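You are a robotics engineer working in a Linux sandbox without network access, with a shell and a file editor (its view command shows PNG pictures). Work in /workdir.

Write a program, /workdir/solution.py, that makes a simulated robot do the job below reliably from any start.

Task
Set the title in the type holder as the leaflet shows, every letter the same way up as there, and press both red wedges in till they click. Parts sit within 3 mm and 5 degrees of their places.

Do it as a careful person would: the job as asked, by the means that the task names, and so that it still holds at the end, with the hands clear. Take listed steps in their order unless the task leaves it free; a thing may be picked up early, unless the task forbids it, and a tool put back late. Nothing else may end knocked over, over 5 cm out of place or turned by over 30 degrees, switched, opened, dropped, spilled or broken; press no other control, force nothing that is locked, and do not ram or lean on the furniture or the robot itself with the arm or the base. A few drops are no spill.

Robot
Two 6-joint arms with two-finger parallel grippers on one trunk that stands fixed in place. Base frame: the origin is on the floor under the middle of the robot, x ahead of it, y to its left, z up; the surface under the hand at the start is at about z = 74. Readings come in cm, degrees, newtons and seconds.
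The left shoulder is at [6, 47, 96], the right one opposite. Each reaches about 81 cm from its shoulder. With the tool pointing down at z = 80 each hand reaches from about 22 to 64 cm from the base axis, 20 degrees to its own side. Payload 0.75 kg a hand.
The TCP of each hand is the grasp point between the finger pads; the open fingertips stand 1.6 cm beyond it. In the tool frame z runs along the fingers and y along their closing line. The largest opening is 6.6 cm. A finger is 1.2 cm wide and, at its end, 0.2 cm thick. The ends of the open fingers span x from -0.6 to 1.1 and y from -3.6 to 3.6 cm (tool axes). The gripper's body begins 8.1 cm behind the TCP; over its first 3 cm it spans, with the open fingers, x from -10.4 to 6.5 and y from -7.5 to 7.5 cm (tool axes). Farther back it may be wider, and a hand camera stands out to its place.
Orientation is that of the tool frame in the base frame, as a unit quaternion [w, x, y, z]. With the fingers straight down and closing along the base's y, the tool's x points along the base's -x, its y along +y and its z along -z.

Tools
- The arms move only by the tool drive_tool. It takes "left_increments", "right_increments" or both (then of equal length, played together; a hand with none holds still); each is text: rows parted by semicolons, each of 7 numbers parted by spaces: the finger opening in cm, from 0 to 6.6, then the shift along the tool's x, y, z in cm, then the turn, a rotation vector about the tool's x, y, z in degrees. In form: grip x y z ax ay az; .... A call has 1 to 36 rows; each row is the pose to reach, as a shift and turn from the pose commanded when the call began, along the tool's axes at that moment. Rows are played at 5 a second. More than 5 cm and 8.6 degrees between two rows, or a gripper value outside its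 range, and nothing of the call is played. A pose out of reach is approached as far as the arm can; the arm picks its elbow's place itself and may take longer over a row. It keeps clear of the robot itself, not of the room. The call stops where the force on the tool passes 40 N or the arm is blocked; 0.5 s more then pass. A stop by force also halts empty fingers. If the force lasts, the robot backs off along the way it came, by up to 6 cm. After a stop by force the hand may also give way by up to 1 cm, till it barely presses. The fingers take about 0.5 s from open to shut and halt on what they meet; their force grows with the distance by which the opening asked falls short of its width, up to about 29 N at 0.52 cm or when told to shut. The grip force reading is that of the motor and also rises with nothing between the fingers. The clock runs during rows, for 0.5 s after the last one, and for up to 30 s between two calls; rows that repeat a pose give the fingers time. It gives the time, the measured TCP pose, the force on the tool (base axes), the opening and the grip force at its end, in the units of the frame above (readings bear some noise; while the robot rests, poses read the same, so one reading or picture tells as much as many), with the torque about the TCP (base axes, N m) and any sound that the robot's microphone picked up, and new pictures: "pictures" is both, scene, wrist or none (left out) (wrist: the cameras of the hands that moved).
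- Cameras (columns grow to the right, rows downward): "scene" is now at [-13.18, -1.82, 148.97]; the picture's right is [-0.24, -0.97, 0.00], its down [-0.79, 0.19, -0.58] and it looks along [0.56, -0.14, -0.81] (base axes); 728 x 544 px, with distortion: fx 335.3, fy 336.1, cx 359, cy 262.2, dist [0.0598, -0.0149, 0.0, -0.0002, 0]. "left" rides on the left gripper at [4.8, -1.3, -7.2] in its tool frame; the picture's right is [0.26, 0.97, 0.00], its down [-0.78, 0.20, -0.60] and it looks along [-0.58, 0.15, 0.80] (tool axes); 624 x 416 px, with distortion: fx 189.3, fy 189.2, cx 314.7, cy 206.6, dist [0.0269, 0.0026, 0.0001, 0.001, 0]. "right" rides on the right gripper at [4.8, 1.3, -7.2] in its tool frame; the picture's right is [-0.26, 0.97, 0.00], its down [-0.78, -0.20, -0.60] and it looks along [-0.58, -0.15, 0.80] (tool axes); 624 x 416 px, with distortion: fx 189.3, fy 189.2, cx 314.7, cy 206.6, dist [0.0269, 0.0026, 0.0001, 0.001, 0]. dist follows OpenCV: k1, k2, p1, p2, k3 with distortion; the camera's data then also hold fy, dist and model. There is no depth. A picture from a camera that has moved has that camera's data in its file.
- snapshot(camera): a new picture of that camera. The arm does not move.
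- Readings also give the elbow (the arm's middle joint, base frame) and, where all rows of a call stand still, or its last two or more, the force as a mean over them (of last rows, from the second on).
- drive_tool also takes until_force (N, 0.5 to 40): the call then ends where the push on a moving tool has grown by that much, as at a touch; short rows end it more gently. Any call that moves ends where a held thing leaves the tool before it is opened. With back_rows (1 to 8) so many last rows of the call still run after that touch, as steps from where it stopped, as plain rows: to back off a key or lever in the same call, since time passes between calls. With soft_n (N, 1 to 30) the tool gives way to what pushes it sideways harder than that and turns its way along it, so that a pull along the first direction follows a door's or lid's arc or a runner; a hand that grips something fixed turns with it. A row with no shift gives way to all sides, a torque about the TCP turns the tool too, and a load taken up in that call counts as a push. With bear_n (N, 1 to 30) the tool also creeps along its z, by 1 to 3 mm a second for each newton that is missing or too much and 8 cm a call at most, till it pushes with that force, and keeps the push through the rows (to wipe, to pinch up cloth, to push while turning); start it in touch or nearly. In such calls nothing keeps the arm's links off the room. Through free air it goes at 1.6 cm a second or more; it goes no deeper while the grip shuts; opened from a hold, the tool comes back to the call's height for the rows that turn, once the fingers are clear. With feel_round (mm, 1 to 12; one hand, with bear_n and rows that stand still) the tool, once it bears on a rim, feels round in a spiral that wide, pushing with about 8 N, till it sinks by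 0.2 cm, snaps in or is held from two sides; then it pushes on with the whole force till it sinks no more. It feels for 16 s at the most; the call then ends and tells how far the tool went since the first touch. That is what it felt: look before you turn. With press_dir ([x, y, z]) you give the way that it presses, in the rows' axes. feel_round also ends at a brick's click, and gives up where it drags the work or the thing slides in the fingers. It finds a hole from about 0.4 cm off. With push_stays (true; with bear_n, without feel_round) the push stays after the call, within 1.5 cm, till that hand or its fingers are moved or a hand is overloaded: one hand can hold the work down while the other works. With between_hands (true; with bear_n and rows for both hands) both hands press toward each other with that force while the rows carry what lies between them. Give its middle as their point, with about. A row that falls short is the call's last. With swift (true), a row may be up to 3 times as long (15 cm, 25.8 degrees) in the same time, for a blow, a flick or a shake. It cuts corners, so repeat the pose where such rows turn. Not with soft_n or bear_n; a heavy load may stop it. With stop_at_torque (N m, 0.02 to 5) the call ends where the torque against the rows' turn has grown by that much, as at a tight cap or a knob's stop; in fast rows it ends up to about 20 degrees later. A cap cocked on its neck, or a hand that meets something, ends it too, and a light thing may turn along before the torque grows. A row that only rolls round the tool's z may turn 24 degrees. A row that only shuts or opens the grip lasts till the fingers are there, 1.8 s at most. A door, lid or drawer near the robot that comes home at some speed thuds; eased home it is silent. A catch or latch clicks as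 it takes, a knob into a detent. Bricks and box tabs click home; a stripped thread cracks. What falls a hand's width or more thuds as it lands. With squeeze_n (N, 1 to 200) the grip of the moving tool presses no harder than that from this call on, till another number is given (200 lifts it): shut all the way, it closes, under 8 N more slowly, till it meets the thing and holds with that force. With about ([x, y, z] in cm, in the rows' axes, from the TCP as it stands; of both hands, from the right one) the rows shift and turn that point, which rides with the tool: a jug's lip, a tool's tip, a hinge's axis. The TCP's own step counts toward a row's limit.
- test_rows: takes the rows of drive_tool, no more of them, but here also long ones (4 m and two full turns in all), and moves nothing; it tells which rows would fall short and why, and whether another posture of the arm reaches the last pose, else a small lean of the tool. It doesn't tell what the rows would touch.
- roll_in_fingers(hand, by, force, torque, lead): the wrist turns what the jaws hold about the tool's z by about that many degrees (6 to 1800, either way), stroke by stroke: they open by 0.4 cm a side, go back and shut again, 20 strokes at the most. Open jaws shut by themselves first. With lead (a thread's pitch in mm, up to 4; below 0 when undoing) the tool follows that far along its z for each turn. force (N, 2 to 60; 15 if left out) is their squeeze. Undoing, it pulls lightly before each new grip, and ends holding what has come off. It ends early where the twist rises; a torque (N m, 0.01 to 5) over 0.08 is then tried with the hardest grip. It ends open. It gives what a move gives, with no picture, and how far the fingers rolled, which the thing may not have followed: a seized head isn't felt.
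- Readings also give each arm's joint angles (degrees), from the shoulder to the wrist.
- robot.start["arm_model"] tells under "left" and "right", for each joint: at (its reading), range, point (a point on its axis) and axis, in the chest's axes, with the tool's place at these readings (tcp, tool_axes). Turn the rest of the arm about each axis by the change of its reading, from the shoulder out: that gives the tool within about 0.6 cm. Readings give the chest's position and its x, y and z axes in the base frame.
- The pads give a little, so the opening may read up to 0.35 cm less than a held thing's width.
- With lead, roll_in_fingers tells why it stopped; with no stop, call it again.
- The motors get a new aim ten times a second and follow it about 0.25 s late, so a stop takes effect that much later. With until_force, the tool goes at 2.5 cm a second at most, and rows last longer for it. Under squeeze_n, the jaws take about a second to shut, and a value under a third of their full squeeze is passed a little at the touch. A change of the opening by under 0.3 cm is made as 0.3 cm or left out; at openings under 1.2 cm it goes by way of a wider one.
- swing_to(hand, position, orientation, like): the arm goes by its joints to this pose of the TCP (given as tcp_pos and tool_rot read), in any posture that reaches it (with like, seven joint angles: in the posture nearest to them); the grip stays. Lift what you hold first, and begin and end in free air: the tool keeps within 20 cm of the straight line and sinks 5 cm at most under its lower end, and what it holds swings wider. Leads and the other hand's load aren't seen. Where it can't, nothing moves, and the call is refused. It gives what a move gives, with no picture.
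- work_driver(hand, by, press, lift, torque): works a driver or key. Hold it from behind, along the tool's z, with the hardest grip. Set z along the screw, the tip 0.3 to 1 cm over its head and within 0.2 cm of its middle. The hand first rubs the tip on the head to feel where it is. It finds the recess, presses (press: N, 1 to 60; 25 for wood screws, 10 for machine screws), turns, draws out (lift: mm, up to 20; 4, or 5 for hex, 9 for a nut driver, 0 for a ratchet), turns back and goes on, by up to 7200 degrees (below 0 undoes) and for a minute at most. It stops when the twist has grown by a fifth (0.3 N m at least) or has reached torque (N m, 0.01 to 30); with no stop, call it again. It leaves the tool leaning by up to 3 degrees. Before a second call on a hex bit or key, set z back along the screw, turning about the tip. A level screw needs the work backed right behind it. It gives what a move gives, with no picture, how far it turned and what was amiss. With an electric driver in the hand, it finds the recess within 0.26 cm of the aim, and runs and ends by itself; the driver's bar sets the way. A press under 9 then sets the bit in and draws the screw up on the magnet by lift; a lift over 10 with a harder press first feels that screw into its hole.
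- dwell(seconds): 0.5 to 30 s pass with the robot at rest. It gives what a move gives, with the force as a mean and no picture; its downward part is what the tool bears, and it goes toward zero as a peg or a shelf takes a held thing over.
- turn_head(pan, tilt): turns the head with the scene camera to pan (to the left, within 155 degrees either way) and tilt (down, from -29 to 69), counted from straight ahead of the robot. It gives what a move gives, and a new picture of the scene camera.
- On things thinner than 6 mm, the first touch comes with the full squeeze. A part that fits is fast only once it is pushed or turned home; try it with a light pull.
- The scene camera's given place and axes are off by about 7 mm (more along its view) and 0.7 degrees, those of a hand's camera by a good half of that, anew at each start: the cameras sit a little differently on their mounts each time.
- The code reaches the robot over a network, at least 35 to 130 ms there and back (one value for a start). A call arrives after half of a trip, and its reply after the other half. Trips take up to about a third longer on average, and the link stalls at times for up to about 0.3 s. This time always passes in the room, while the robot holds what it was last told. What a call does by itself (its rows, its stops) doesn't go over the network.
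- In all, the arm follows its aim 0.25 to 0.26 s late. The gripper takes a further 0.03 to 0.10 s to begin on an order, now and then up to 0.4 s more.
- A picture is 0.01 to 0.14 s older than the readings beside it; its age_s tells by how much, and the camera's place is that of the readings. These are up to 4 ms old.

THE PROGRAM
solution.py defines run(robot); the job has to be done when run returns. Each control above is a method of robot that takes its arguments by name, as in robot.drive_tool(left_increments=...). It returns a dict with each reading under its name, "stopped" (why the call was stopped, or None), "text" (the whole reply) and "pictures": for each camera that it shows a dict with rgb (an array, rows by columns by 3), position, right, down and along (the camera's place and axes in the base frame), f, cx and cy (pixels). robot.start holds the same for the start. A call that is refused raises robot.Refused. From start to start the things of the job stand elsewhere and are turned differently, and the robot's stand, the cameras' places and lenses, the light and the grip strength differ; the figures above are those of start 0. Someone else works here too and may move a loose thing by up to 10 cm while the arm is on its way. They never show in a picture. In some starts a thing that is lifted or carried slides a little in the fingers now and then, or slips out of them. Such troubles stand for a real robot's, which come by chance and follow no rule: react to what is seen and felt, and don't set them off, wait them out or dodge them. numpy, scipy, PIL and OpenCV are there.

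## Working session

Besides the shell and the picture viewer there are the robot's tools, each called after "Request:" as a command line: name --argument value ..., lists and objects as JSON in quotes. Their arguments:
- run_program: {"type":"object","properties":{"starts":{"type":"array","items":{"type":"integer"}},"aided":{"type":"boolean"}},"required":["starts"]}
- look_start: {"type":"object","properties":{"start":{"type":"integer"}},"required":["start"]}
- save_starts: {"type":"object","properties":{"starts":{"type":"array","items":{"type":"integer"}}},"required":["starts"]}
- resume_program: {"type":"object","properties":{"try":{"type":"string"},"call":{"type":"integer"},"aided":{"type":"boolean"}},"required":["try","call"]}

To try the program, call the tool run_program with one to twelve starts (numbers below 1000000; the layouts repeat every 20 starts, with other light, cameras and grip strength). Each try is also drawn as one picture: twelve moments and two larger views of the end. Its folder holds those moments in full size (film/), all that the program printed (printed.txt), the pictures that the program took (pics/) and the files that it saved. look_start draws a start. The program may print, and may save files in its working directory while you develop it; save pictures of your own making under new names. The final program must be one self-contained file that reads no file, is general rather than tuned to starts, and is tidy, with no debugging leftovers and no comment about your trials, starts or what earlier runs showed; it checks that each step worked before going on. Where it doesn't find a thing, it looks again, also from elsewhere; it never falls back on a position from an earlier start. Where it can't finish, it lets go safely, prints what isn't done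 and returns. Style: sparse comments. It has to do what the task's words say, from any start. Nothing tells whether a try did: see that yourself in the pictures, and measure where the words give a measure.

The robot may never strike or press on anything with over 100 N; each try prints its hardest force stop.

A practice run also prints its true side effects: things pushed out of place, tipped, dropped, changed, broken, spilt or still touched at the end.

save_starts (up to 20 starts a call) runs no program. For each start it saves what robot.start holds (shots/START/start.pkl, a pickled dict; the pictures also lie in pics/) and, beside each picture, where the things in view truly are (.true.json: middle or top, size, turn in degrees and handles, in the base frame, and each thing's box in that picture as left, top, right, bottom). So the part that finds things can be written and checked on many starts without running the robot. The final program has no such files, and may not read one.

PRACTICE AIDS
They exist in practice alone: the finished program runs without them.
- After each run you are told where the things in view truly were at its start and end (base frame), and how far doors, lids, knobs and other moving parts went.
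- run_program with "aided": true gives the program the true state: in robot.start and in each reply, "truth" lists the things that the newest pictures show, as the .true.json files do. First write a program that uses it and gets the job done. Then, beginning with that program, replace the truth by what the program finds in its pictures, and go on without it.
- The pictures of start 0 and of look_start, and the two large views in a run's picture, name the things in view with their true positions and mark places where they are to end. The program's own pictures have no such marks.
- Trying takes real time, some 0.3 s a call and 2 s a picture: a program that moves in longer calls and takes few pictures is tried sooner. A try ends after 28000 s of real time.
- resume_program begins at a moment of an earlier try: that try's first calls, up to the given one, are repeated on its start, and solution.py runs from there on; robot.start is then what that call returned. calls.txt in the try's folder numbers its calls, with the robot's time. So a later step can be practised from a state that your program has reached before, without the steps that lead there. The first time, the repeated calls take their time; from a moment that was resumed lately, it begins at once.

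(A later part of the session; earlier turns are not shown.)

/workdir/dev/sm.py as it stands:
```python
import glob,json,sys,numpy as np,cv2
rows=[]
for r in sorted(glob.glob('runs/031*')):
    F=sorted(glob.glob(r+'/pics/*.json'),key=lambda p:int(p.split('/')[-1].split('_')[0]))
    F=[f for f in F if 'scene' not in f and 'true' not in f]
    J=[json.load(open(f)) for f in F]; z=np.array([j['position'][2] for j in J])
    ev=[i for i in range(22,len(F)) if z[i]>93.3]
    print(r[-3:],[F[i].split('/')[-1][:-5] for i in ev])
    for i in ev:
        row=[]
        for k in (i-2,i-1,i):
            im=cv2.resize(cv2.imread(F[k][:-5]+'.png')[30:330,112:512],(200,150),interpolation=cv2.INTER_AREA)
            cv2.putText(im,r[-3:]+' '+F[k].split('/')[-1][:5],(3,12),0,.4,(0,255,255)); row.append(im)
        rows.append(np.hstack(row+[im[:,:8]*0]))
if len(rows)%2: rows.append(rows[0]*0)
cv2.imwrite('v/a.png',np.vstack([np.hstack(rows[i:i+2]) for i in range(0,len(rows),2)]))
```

Request:
run_program --starts '[130,131,132,133,134,135,136,137,138,139]'

```text
start 130: the program ran to its end; ended at 699 s after 348 calls; force stops 0; side effects: none; picture: runs/032_start130/film.png
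truly, at the start (base frame, cm): brass letter middle [41.6, -27.6, 76.0], turned -94.0 degrees; brass letter middle [43.6, 19.7, 76.0], turned -77.0 degrees; brass letter middle [52.7, -22.4, 76.0], turned -6.0 degrees; brass letter middle [49.8, 14.6, 76.0], turned -86.0 degrees; brass letter middle [39.2, 13.0, 76.0], turned -81.0 degrees; brass letter middle [47.3, -22.0, 76.0], turned -91.0 degrees; type spacer middle [44.5, 13.8, 75.7], turned -167.0 degrees; brass letter middle [42.1, -21.7, 76.0], turned -92.0 degrees; brass letter middle [48.9, 20.5, 76.0], turned -81.0 degrees; brass letter middle [52.3, -28.4, 76.0], turned -89.0 degrees; brass letter middle [46.9, -28.0, 76.0], turned -2.0 degrees; type spacer middle [38.3, 18.9, 75.7], turned -81.0 degrees; locking wedge middle [54.2, 21.3, 76.4], turned -85.0 degrees; locking wedge middle [57.6, -28.8, 76.4], turned -94.0 degrees; type galley middle [46.7, 17.1, 74.4], turned -81.0 degrees; type galley middle [49.8, -25.2, 74.4], turned -94.0 degrees
truly, at the end (base frame, cm): brass letter middle [52.7, -9.5, 76.1], turned -90.0 degrees; brass letter middle [48.3, -1.6, 76.1], turned -90.0 degrees; brass letter middle [52.7, -5.5, 76.1], turned -90.0 degrees; brass letter middle [52.7, -3.5, 76.1], turned -90.0 degrees; brass letter middle [48.3, -5.9, 76.1], turned -90.0 degrees; brass letter middle [52.7, -0.1, 76.1], turned -90.0 degrees; type spacer middle [48.3, -9.7, 75.8], turned -90.0 degrees; brass letter middle [48.3, -7.9, 76.1], turned -90.0 degrees; brass letter middle [52.7, -1.8, 76.1], turned -90.0 degrees; brass letter middle [48.3, -3.9, 76.1], turned -90.0 degrees; brass letter middle [52.7, -7.6, 76.1], turned -90.0 degrees; type spacer middle [48.3, 0.1, 75.8], turned -91.0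 degrees; locking wedge middle [52.7, 1.7, 76.6], turned -91.0 degrees; locking wedge middle [48.3, 1.7, 76.6], turned -90.0 degrees; type galley middle [46.7, 17.1, 74.4], turned -81.0 degrees; type galley middle [49.8, -25.2, 74.4], turned -94.0 degrees
The title is set and both wedges have clicked.

start 131: the program ran to its end; ended at 862 s after 412 calls; force stops 0; side effects: none; picture: runs/032_start131/film.png
truly, at the start (base frame, cm): brass letter middle [45.4, -26.2, 76.0], turned -95.0 degrees; brass letter middle [43.0, 19.7, 76.0], turned -72.0 degrees; brass letter middle [56.6, -21.1, 76.0], turned -7.0 degrees; brass letter middle [49.7, 15.2, 76.0], turned -81.0 degrees; brass letter middle [39.3, 12.5, 76.0], turned -76.0 degrees; brass letter middle [51.2, -20.7, 76.0], turned -92.0 degrees; type spacer middle [44.5, 13.9, 75.7], turned -162.0 degrees; brass letter middle [45.9, -20.2, 76.0], turned -93.0 degrees; brass letter middle [48.2, 21.0, 76.0], turned -76.0 degrees; brass letter middle [56.1, -27.1, 76.0], turned -90.0 degrees; brass letter middle [50.7, -26.6, 76.0], turned -3.0 degrees; type spacer middle [37.8, 18.3, 75.7], turned -76.0 degrees; locking wedge middle [53.3, 22.3, 76.4], turned -80.0 degrees; locking wedge middle [61.3, -27.6, 76.4], turned -95.0 degrees; type galley middle [46.3, 17.4, 74.4], turned -76.0 degrees; punch pin middle [55.2, -81.9, 77.2], turned -90.0 degrees
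truly, at the end (base frame, cm): brass letter middle [52.7, -9.5, 76.1], turned -90.0 degrees; brass letter middle [48.3, -1.6, 76.1], turned -90.0 degrees; brass letter middle [52.7, -5.5, 76.1], turned -90.0 degrees; brass letter middle [52.7, -3.5, 76.1], turned -90.0 degrees; brass letter middle [48.3, -5.9, 76.1], turned -90.0 degrees; brass letter middle [52.7, -0.1, 76.1], turned -90.0 degrees; type spacer middle [48.3, -9.7, 75.8], turned -90.0 degrees; brass letter middle [48.3, -7.9, 76.1], turned -90.0 degrees; brass letter middle [52.7, -1.8, 76.1], turned -90.0 degrees; brass letter middle [48.3, -3.9, 76.1], turned -90.0 degrees; brass letter middle [52.7, -7.6, 76.1], turned -90.0 degrees; type spacer middle [48.3, 0.1, 75.8], turned 90.0 degrees; locking wedge middle [52.7, 1.6, 76.6], turned -89.0 degrees; locking wedge middle [48.3, 1.7, 76.6], turned -89.0 degrees; type galley middle [46.3, 17.4, 74.4], turned -76.0 degrees; guide block middle [53.0, -40.2, 78.3], turned 0.0 degrees
The title is set and both wedges have clicked.

start 132: the program ran to its end; ended at 828 s after 378 calls; force stops 0; side effects: none; picture: runs/032_start132/film.png
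truly, at the start (base frame, cm): brass letter middle [31.1, -19.8, 76.0], turned -124.0 degrees; brass letter middle [40.9, 17.2, 76.0], turned -54.0 degrees; brass letter middle [43.3, -20.8, 76.0], turned -36.0 degrees; brass letter middle [48.6, 14.9, 76.0], turned -63.0 degrees; brass letter middle [39.5, 9.3, 76.0], turned -58.0 degrees; brass letter middle [38.8, -17.8, 76.0], turned -121.0 degrees; type spacer middle [44.0, 12.0, 75.7], turned -144.0 degrees; brass letter middle [34.5, -14.8, 76.0], turned -122.0 degrees; brass letter middle [45.5, 20.0, 76.0], turned -58.0 degrees; brass letter middle [39.9, -25.8, 76.0], turned -119.0 degrees; brass letter middle [35.5, -22.8, 76.0], turned -32.0 degrees; type spacer middle [36.4, 14.4, 75.7], turned -58.0 degrees; locking wedge middle [50.0, 22.8, 76.4], turned -62.0 degrees; locking wedge middle [44.3, -28.8, 76.4], turned -124.0 degrees; type galley middle [39.4, -21.8, 74.4], turned -124.0 degrees; type galley middle [44.8, 16.0, 74.4], turned -58.0 degrees
truly, at the end (base frame, cm): brass letter middle [52.7, -9.5, 76.1], turned -90.0 degrees; brass letter middle [48.3, -1.6, 76.1], turned -90.0 degrees; brass letter middle [52.7, -5.5, 76.1], turned -90.0 degrees; brass letter middle [52.7, -3.5, 76.1], turned -90.0 degrees; brass letter middle [48.3, -5.9, 76.1], turned -90.0 degrees; brass letter middle [52.7, 0.0, 76.1], turned -90.0 degrees; type spacer middle [48.3, -9.7, 75.8], turned -90.0 degrees; brass letter middle [48.3, -3.9, 76.1], turned -90.0 degrees; brass letter middle [52.7, -1.8, 76.1], turned -90.0 degrees; brass letter middle [48.3, -7.9, 76.1], turned -90.0 degrees; brass letter middle [52.7, -7.6, 76.1], turned -90.0 degrees; type spacer middle [48.3, 0.1, 75.8], turned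 90.0 degrees; locking wedge middle [52.7, 1.7, 76.6], turned -90.0 degrees; locking wedge middle [48.3, 1.7, 76.6], turned 90.0 degrees; type galley middle [39.4, -21.8, 74.4], turned -124.0 degrees; type galley middle [44.8, 16.0, 74.4], turned -58.0 degrees
The title is set and both wedges have clicked.

start 133: the program ran to its end; ended at 724 s after 378 calls; force stops 0; side effects: none; picture: runs/032_start133/film.png
truly, at the start (base frame, cm): brass letter middle [33.3, -21.4, 76.0], turned -100.0 degrees; brass letter middle [44.1, 17.0, 76.0], turned -88.0 degrees; brass letter middle [44.9, -17.3, 76.0], turned -12.0 degrees; brass letter middle [49.2, 10.8, 76.0], turned -97.0 degrees; brass letter middle [38.5, 11.2, 76.0], turned -92.0 degrees; brass letter middle [39.6, -16.4, 76.0], turned -97.0 degrees; type spacer middle [43.8, 11.0, 75.7], turned -178.0 degrees; brass letter middle [34.3, -15.5, 76.0], turned -98.0 degrees; brass letter middle [49.5, 16.7, 76.0], turned -92.0 degrees; brass letter middle [43.9, -23.2, 76.0], turned -95.0 degrees; brass letter middle [38.6, -22.3, 76.0], turned -8.0 degrees; type spacer middle [38.8, 17.2, 75.7], turned -92.0 degrees; locking wedge middle [54.8, 16.5, 76.4], turned -96.0 degrees; locking wedge middle [49.1, -24.1, 76.4], turned -100.0 degrees; type galley middle [41.7, -19.8, 74.4], turned -100.0 degrees; type galley middle [46.7, 13.9, 74.4], turned -92.0 degrees
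truly, at the end (base frame, cm): brass letter middle [52.7, -9.5, 76.1], turned -90.0 degrees; brass letter middle [48.3, -1.6, 76.1], turned -90.0 degrees; brass letter middle [52.7, -5.5, 76.1], turned -90.0 degrees; brass letter middle [52.7, -3.5, 76.1], turned -90.0 degrees; brass letter middle [52.7, -1.8, 76.1], turned -90.0 degrees; brass letter middle [52.7, -0.1, 76.1], turned -90.0 degrees; type spacer middle [48.3, 0.1, 75.8], turned 89.0 degrees; brass letter middle [48.3, -7.9, 76.1], turned -90.0 degrees; brass letter middle [48.3, -5.9, 76.1], turned -90.0 degrees; brass letter middle [48.3, -3.9, 76.1], turned -90.0 degrees; brass letter middle [52.7, -7.6, 76.1], turned -90.0 degrees; type spacer middle [48.3, -9.7, 75.8], turned -90.0 degrees; locking wedge middle [52.7, 1.7, 76.6], turned -90.0 degrees; locking wedge middle [48.3, 1.7, 76.6], turned -90.0 degrees; type galley middle [41.7, -19.8, 74.4], turned -100.0 degrees; type galley middle [46.7, 13.9, 74.4], turned -92.0 degrees
The title is set and both wedges have clicked.

start 134: the program ran to its end; ended at 1107 s after 485 calls; force stops 0; side effects: none; picture: runs/032_start134/film.png
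truly, at the start (base frame, cm): brass letter middle [45.5, -25.0, 76.0], turned -83.0 degrees; brass letter middle [45.0, 19.3, 76.0], turned -81.0 degrees; brass letter middle [55.3, -17.7, 76.0], turned 5.0 degrees; brass letter middle [50.9, 13.9, 76.0], turned -90.0 degrees; brass letter middle [40.3, 12.8, 76.0], turned -85.0 degrees; brass letter middle [49.9, -18.4, 76.0], turned -80.0 degrees; type spacer middle [45.5, 13.4, 75.7], turned -171.0 degrees; brass letter middle [44.7, -19.1, 76.0], turned -81.0 degrees; brass letter middle [50.4, 19.8, 76.0], turned -85.0 degrees; brass letter middle [56.1, -23.6, 76.0], turned -78.0 degrees; brass letter middle [50.7, -24.3, 76.0], turned 9.0 degrees; type spacer middle [39.7, 18.8, 75.7], turned -85.0 degrees; locking wedge middle [55.6, 20.3, 76.4], turned -89.0 degrees; locking wedge middle [61.3, -23.0, 76.4], turned -83.0 degrees; type galley middle [47.9, 16.6, 74.4], turned -85.0 degrees; type galley middle [53.0, -21.0, 74.4], turned -83.0 degrees
truly, at the end (base frame, cm): brass letter middle [52.7, -9.5, 76.1], turned -90.0 degrees; brass letter middle [48.3, -1.6, 76.1], turned -90.0 degrees; brass letter middle [52.7, -5.5, 76.1], turned -90.0 degrees; brass letter middle [52.7, -3.5, 76.1], turned -90.0 degrees; brass letter middle [52.7, -1.8, 76.1], turned -90.0 degrees; brass letter middle [52.7, -0.1, 76.1], turned -90.0 degrees; type spacer middle [48.3, -9.7, 75.8], turned -90.0 degrees; brass letter middle [48.3, -7.9, 76.1], turned -90.0 degrees; brass letter middle [48.3, -5.9, 76.1], turned -90.0 degrees; brass letter middle [48.3, -3.9, 76.1], turned -90.0 degrees; brass letter middle [52.7, -7.6, 76.1], turned -90.0 degrees; type spacer middle [48.3, 0.1, 75.8], turned -90.0 degrees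; locking wedge middle [52.7, 1.7, 76.6], turned -90.0 degrees; locking wedge middle [48.3, 1.7, 76.6], turned -90.0 degrees; type galley middle [47.9, 16.6, 74.4], turned -85.0 degrees; guide block middle [53.0, -40.2, 78.3], turned 0.0 degrees
The title is set and both wedges have clicked.

start 135: the program ran to its end; ended at 846 s after 394 calls; force stops 0; side effects: none; picture: runs/032_start135/film.png
truly, at the start (base frame, cm): brass letter middle [32.7, -16.1, 76.0], turned -124.0 degrees; brass letter middle [45.5, 17.1, 76.0], turned -75.0 degrees; brass letter middle [44.9, -17.1, 76.0], turned -36.0 degrees; brass letter middle [52.0, 12.3, 76.0], turned -84.0 degrees; brass letter middle [41.5, 10.2, 76.0], turned -79.0 degrees; brass letter middle [40.4, -14.1, 76.0], turned -121.0 degrees; type spacer middle [46.7, 11.2, 75.7], turned -165.0 degrees; brass letter middle [36.0, -11.1, 76.0], turned -122.0 degrees; brass letter middle [50.8, 18.2, 76.0], turned -79.0 degrees; brass letter middle [41.6, -22.1, 76.0], turned -119.0 degrees; brass letter middle [37.1, -19.1, 76.0], turned -32.0 degrees; type spacer middle [40.3, 16.1, 75.7], turned -79.0 degrees; locking wedge middle [56.0, 19.2, 76.4], turned -83.0 degrees; locking wedge middle [46.0, -25.0, 76.4], turned -124.0 degrees; type galley middle [48.8, 14.7, 74.4], turned -79.0 degrees; type galley middle [41.0, -18.1, 74.4], turned -124.0 degrees
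truly, at the end (base frame, cm): brass letter middle [52.7, -9.5, 76.1], turned -90.0 degrees; brass letter middle [48.3, -1.6, 76.1], turned -90.0 degrees; brass letter middle [52.7, -5.5, 76.1], turned -90.0 degrees; brass letter middle [52.7, -3.5, 76.1], turned -90.0 degrees; brass letter middle [52.7, -1.8, 76.1], turned -90.0 degrees; brass letter middle [52.7, 0.0, 76.1], turned -90.0 degrees; type spacer middle [48.3, -9.7, 75.8], turned -90.0 degrees; brass letter middle [48.3, -3.9, 76.1], turned -90.0 degrees; brass letter middle [48.3, -5.9, 76.1], turned -90.0 degrees; brass letter middle [48.3, -7.9, 76.1], turned -90.0 degrees; brass letter middle [52.7, -7.6, 76.1], turned -90.0 degrees; type spacer middle [48.3, 0.2, 75.8], turned -91.0 degrees; locking wedge middle [52.7, 1.7, 76.6], turned -90.0 degrees; locking wedge middle [48.3, 1.7, 76.6], turned 90.0 degrees; type galley middle [41.0, -18.1, 74.4], turned -124.0 degrees; guide block middle [53.0, -40.2, 78.3], turned 0.0 degrees
The title is set and both wedges have clicked.

start 136: the program ran to its end; ended at 732 s after 356 calls; force stops 0; side effects: none; picture: runs/032_start136/film.png
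truly, at the start (base frame, cm): brass letter middle [41.2, -31.2, 76.0], turned -74.0 degrees; brass letter middle [34.8, 15.5, 76.0], turned -57.0 degrees; brass letter middle [49.8, -22.5, 76.0], turned 14.0 degrees; brass letter middle [42.4, 12.8, 76.0], turned -66.0 degrees; brass letter middle [33.0, 7.7, 76.0], turned -61.0 degrees; brass letter middle [44.6, -24.0, 76.0], turned -71.0 degrees; type spacer middle [37.7, 10.3, 75.7], turned -147.0 degrees; brass letter middle [39.5, -25.5, 76.0], turned -72.0 degrees; brass letter middle [39.5, 18.1, 76.0], turned -61.0 degrees; brass letter middle [51.5, -28.2, 76.0], turned -69.0 degrees; brass letter middle [46.3, -29.7, 76.0], turned 18.0 degrees; type spacer middle [30.1, 13.0, 75.7], turned -61.0 degrees; locking wedge middle [44.2, 20.6, 76.4], turned -65.0 degrees; locking wedge middle [56.6, -26.7, 76.4], turned -74.0 degrees; type galley middle [48.1, -26.1, 74.4], turned -74.0 degrees; type galley middle [38.6, 14.2, 74.4], turned -61.0 degrees
truly, at the end (base frame, cm): brass letter middle [52.7, -9.5, 76.1], turned -90.0 degrees; brass letter middle [48.3, -1.6, 76.1], turned -90.0 degrees; brass letter middle [52.7, -5.5, 76.1], turned -90.0 degrees; brass letter middle [52.7, -3.5, 76.1], turned -90.0 degrees; brass letter middle [52.7, -1.8, 76.1], turned -90.0 degrees; brass letter middle [52.7, -0.1, 76.1], turned -90.0 degrees; type spacer middle [48.3, 0.1, 75.8], turned -90.0 degrees; brass letter middle [48.3, -7.9, 76.1], turned -90.0 degrees; brass letter middle [48.3, -5.9, 76.1], turned -90.0 degrees; brass letter middle [48.3, -3.9, 76.1], turned -90.0 degrees; brass letter middle [52.7, -7.6, 76.1], turned -90.0 degrees; type spacer middle [48.3, -9.7, 75.8], turned -90.0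 degrees; locking wedge middle [52.7, 1.7, 76.6], turned 90.0 degrees; locking wedge middle [48.3, 1.7, 76.6], turned -91.0 degrees; type galley middle [38.6, 14.2, 74.4], turned -62.0 degrees; type galley middle [48.1, -26.1, 74.4], turned -74.0 degrees
The title is set and both wedges have clicked.

start 137: the program ran to its end; ended at 817 s after 383 calls; force stops 0; side effects: none; picture: runs/032_start137/film.png
truly, at the start (base frame, cm): brass letter middle [36.3, -28.8, 76.0], turned -80.0 degrees; brass letter middle [43.5, 19.5, 76.0], turned -77.0 degrees; brass letter middle [45.8, -21.0, 76.0], turned 8.0 degrees; brass letter middle [49.8, 14.3, 76.0], turned -86.0 degrees; brass letter middle [39.2, 12.7, 76.0], turned -81.0 degrees; brass letter middle [40.5, -21.9, 76.0], turned -77.0 degrees; type spacer middle [44.4, 13.5, 75.7], turned -167.0 degrees; brass letter middle [35.3, -22.8, 76.0], turned -78.0 degrees; brass letter middle [48.9, 20.3, 76.0], turned -81.0 degrees; brass letter middle [46.8, -26.9, 76.0], turned -75.0 degrees; brass letter middle [41.5, -27.8, 76.0], turned 12.0 degrees; type spacer middle [38.3, 18.7, 75.7], turned -81.0 degrees; locking wedge middle [54.1, 21.1, 76.4], turned -85.0 degrees; locking wedge middle [52.1, -26.0, 76.4], turned -80.0 degrees; type galley middle [43.7, -24.4, 74.4], turned -80.0 degrees; type galley middle [46.6, 16.9, 74.4], turned -81.0 degrees
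truly, at the end (base frame, cm): brass letter middle [52.7, -9.5, 76.1], turned -90.0 degrees; brass letter middle [48.3, -1.6, 76.1], turned -90.0 degrees; brass letter middle [52.7, -5.5, 76.1], turned -90.0 degrees; brass letter middle [52.7, -3.5, 76.1], turned -90.0 degrees; brass letter middle [52.7, -1.8, 76.1], turned -90.0 degrees; brass letter middle [52.7, -0.1, 76.1], turned -89.0 degrees; type spacer middle [48.3, -9.7, 75.8], turned -90.0 degrees; brass letter middle [48.3, -7.9, 76.1], turned -90.0 degrees; brass letter middle [48.3, -5.9, 76.1], turned -90.0 degrees; brass letter middle [48.3, -3.9, 76.1], turned -90.0 degrees; brass letter middle [52.7, -7.6, 76.1], turned -90.0 degrees; type spacer middle [48.3, 0.1, 75.8], turned -90.0 degrees; locking wedge middle [52.7, 1.7, 76.6], turned -90.0 degrees; locking wedge middle [48.3, 1.7, 76.6], turned -89.0 degrees; type galley middle [43.6, -24.4, 74.4], turned -80.0 degrees; type galley middle [46.6, 16.9, 74.4], turned -81.0 degrees
The title is set and both wedges have clicked.

start 138: the program ran to its end; ended at 724 s after 370 calls; force stops 0; side effects: none; picture: runs/032_start138/film.png
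truly, at the start (base frame, cm): brass letter middle [41.0, -29.2, 76.0], turned -85.0 degrees; brass letter middle [46.8, 20.0, 76.0], turned -82.0 degrees; brass letter middle [51.1, -22.3, 76.0], turned 3.0 degrees; brass letter middle [52.6, 14.4, 76.0], turned -91.0 degrees; brass letter middle [41.9, 13.7, 76.0], turned -86.0 degrees; brass letter middle [45.7, -22.7, 76.0], turned -82.0 degrees; type spacer middle [47.2, 14.0, 75.7], turned -172.0 degrees; brass letter middle [40.5, -23.2, 76.0], turned -83.0 degrees; brass letter middle [52.2, 20.4, 76.0], turned -86.0 degrees; brass letter middle [51.6, -28.3, 76.0], turned -80.0 degrees; brass letter middle [46.3, -28.7, 76.0], turned 7.0 degrees; type spacer middle [41.5, 19.7, 75.7], turned -86.0 degrees; locking wedge middle [57.5, 20.7, 76.4], turned -90.0 degrees; locking wedge middle [56.9, -27.8, 76.4], turned -85.0 degrees; type galley middle [48.7, -25.5, 74.4], turned -85.0 degrees; type galley middle [49.7, 17.2, 74.4], turned -86.0 degrees
truly, at the end (base frame, cm): brass letter middle [52.7, -9.5, 76.1], turned -90.0 degrees; brass letter middle [48.3, -1.6, 76.1], turned -90.0 degrees; brass letter middle [52.7, -5.5, 76.1], turned -90.0 degrees; brass letter middle [52.7, -3.5, 76.1], turned -90.0 degrees; brass letter middle [48.3, -5.9, 76.1], turned -90.0 degrees; brass letter middle [52.7, -0.1, 76.1], turned -90.0 degrees; type spacer middle [48.3, 0.1, 75.8], turned 90.0 degrees; brass letter middle [48.3, -7.9, 76.1], turned -90.0 degrees; brass letter middle [52.7, -1.8, 76.1], turned -90.0 degrees; brass letter middle [48.3, -3.9, 76.1], turned -90.0 degrees; brass letter middle [52.7, -7.6, 76.1], turned -90.0 degrees; type spacer middle [48.3, -9.7, 75.8], turned -90.0 degrees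; locking wedge middle [52.7, 1.7, 76.6], turned -90.0 degrees; locking wedge middle [48.3, 1.7, 76.6], turned -90.0 degrees; type galley middle [48.7, -25.5, 74.4], turned -85.0 degrees; type galley middle [49.7, 17.2, 74.4], turned -86.0 degrees
The title is set and both wedges have clicked.

start 139: the program ran to its end; ended at 784 s after 387 calls; force stops 0; side effects: none; picture: runs/032_start139/film.png
truly, at the start (base frame, cm): brass letter middle [40.4, -26.8, 76.0], turned -78.0 degrees; brass letter middle [52.8, 20.0, 76.0], turned -92.0 degrees; brass letter middle [49.5, -18.6, 76.0], turned 10.0 degrees; brass letter middle [57.5, 13.5, 76.0], turned -101.0 degrees; brass letter middle [46.9, 14.7, 76.0], turned -96.0 degrees; brass letter middle [44.2, -19.8, 76.0], turned -75.0 degrees; type spacer middle [52.2, 14.1, 75.7], turned 178.0 degrees; brass letter middle [39.1, -20.9, 76.0], turned -76.0 degrees; brass letter middle [58.2, 19.4, 76.0], turned -96.0 degrees; brass letter middle [50.8, -24.5, 76.0], turned -73.0 degrees; brass letter middle [45.5, -25.7, 76.0], turned 14.0 degrees; type spacer middle [47.6, 20.6, 75.7], turned -96.0 degrees; locking wedge middle [63.5, 18.9, 76.4], turned -100.0 degrees; locking wedge middle [56.0, -23.4, 76.4], turned -78.0 degrees; type galley middle [47.5, -22.1, 74.4], turned -78.0 degrees; type galley middle [55.2, 16.8, 74.4], turned -96.0 degrees
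truly, at the end (base frame, cm): brass letter middle [52.7, -9.5, 76.1], turned -90.0 degrees; brass letter middle [48.3, -1.6, 76.1], turned -90.0 degrees; brass letter middle [52.7, -5.5, 76.1], turned -90.0 degrees; brass letter middle [52.7, -3.5, 76.1], turned -90.0 degrees; brass letter middle [52.7, -1.8, 76.1], turned -90.0 degrees; brass letter middle [52.7, -0.1, 76.1], turned -90.0 degrees; type spacer middle [48.3, -9.7, 75.8], turned -90.0 degrees; brass letter middle [48.3, -7.9, 76.1], turned -90.0 degrees; brass letter middle [48.3, -5.9, 76.1], turned -90.0 degrees; brass letter middle [48.3, -3.9, 76.1], turned -90.0 degrees; brass letter middle [52.7, -7.6, 76.1], turned -90.0 degrees; type spacer middle [48.3, 0.1, 75.8], turned -90.0 degrees; locking wedge middle [48.3, 1.7, 76.6], turned -90.0 degrees; locking wedge middle [52.7, 1.7, 76.6], turned -91.0 degrees; type galley middle [47.5, -22.1, 74.4], turned -78.0 degrees; guide block middle [53.0, -40.2, 78.3], turned 0.0 degrees
The title is set and both wedges have clicked.
```

```bash
cd /workdir; sed -i 's/runs\/031\*/runs\/032*/' dev/sm.py; python3 dev/sm.py; cp v/a.png v/b.png; python3 - <<'EOF'
import glob,cv2,json,numpy as np
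ims=[]
for r in sorted(glob.glob('runs/032_start*')):
    F=sorted(glob.glob(r+'/pics/*.png'),key=lambda p:int(p.split('/')[-1].split('_')[0]))
    im=cv2.resize(cv2.imread(F[-1])[10:330,190:430],(180,240),interpolation=cv2.INTER_AREA); cv2.putText(im,r[-3:],(4,16),0,.5,(0,255,255),1); ims.append(im)
cv2.imwrite('v/a.png',np.vstack([np.hstack(ims[i:i+5]) for i in (0,5)]))
EOF
cmp solution.py runs/032_start139/solution.py && echo "solution.py is the file that was tried"
```

```text
130 []
131 ['215_right', '382_right']
132 ['322_right', '329_right']
133 ['246_right', '250_right']
134 ['043_left', '425_left']
135 ['279_left', '364_right']
136 []
137 ['256_left', '372_left']
138 []
139 ['411_left']
solution.py is the file that was tried
```

View /workdir/v/a.png

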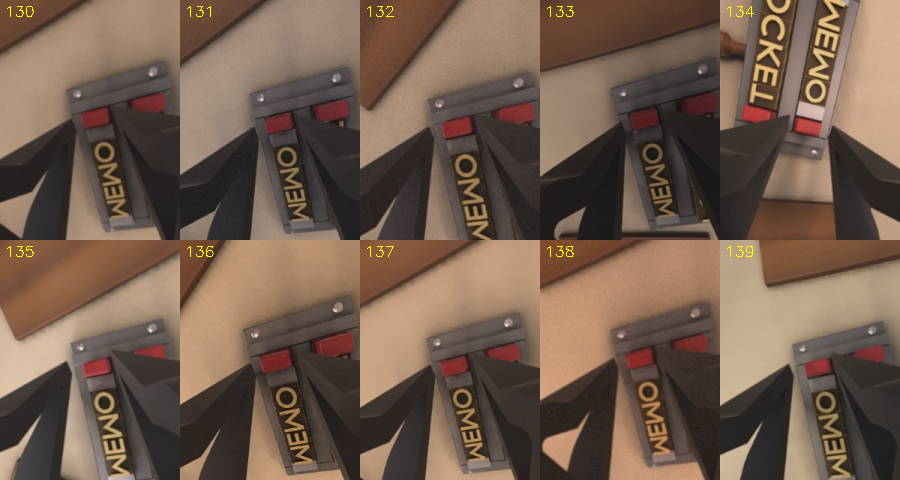

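View /workdir/v/b.png

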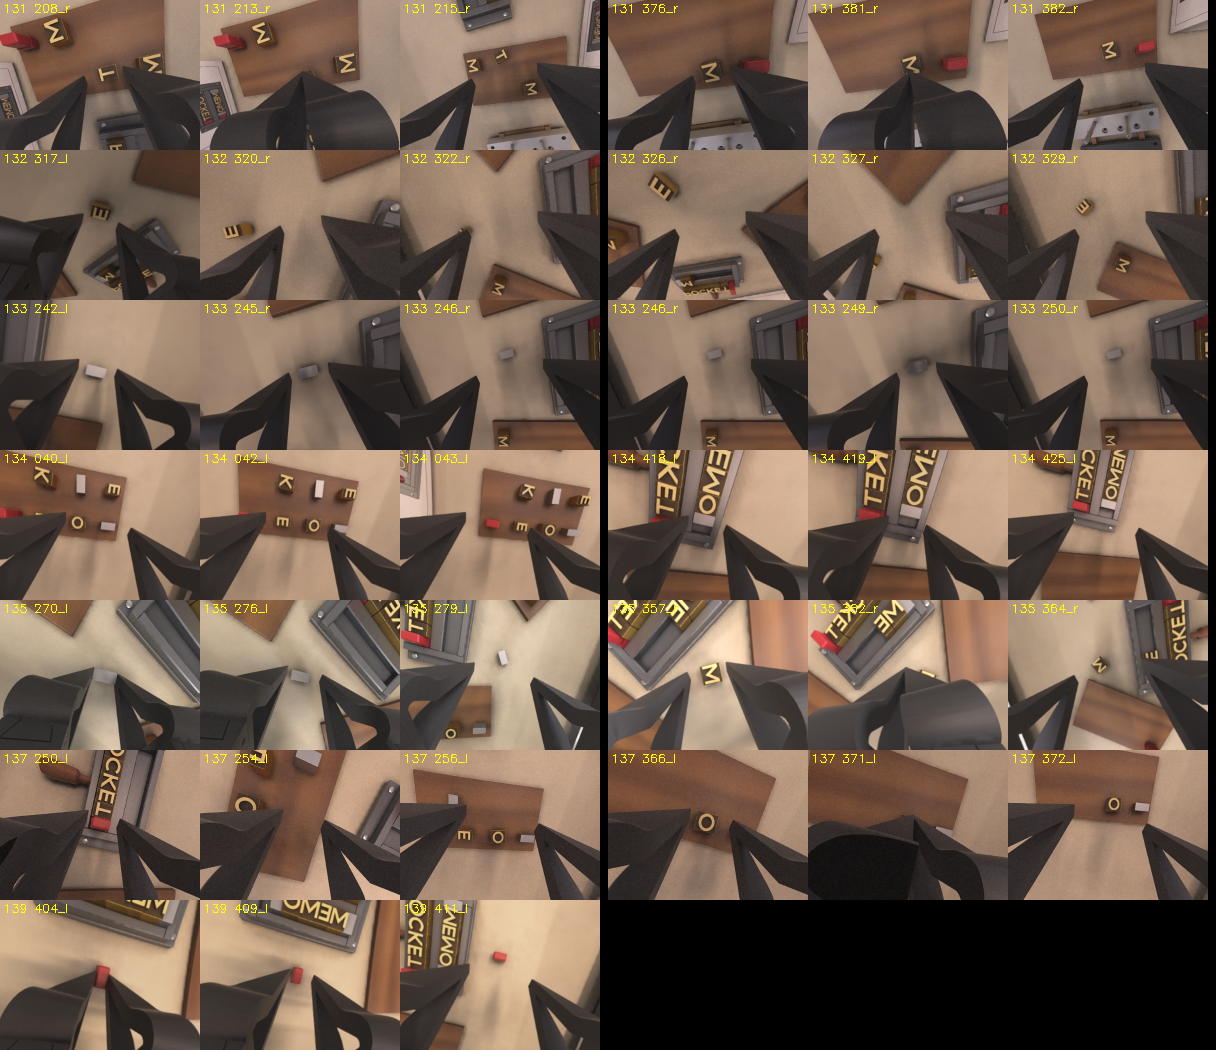

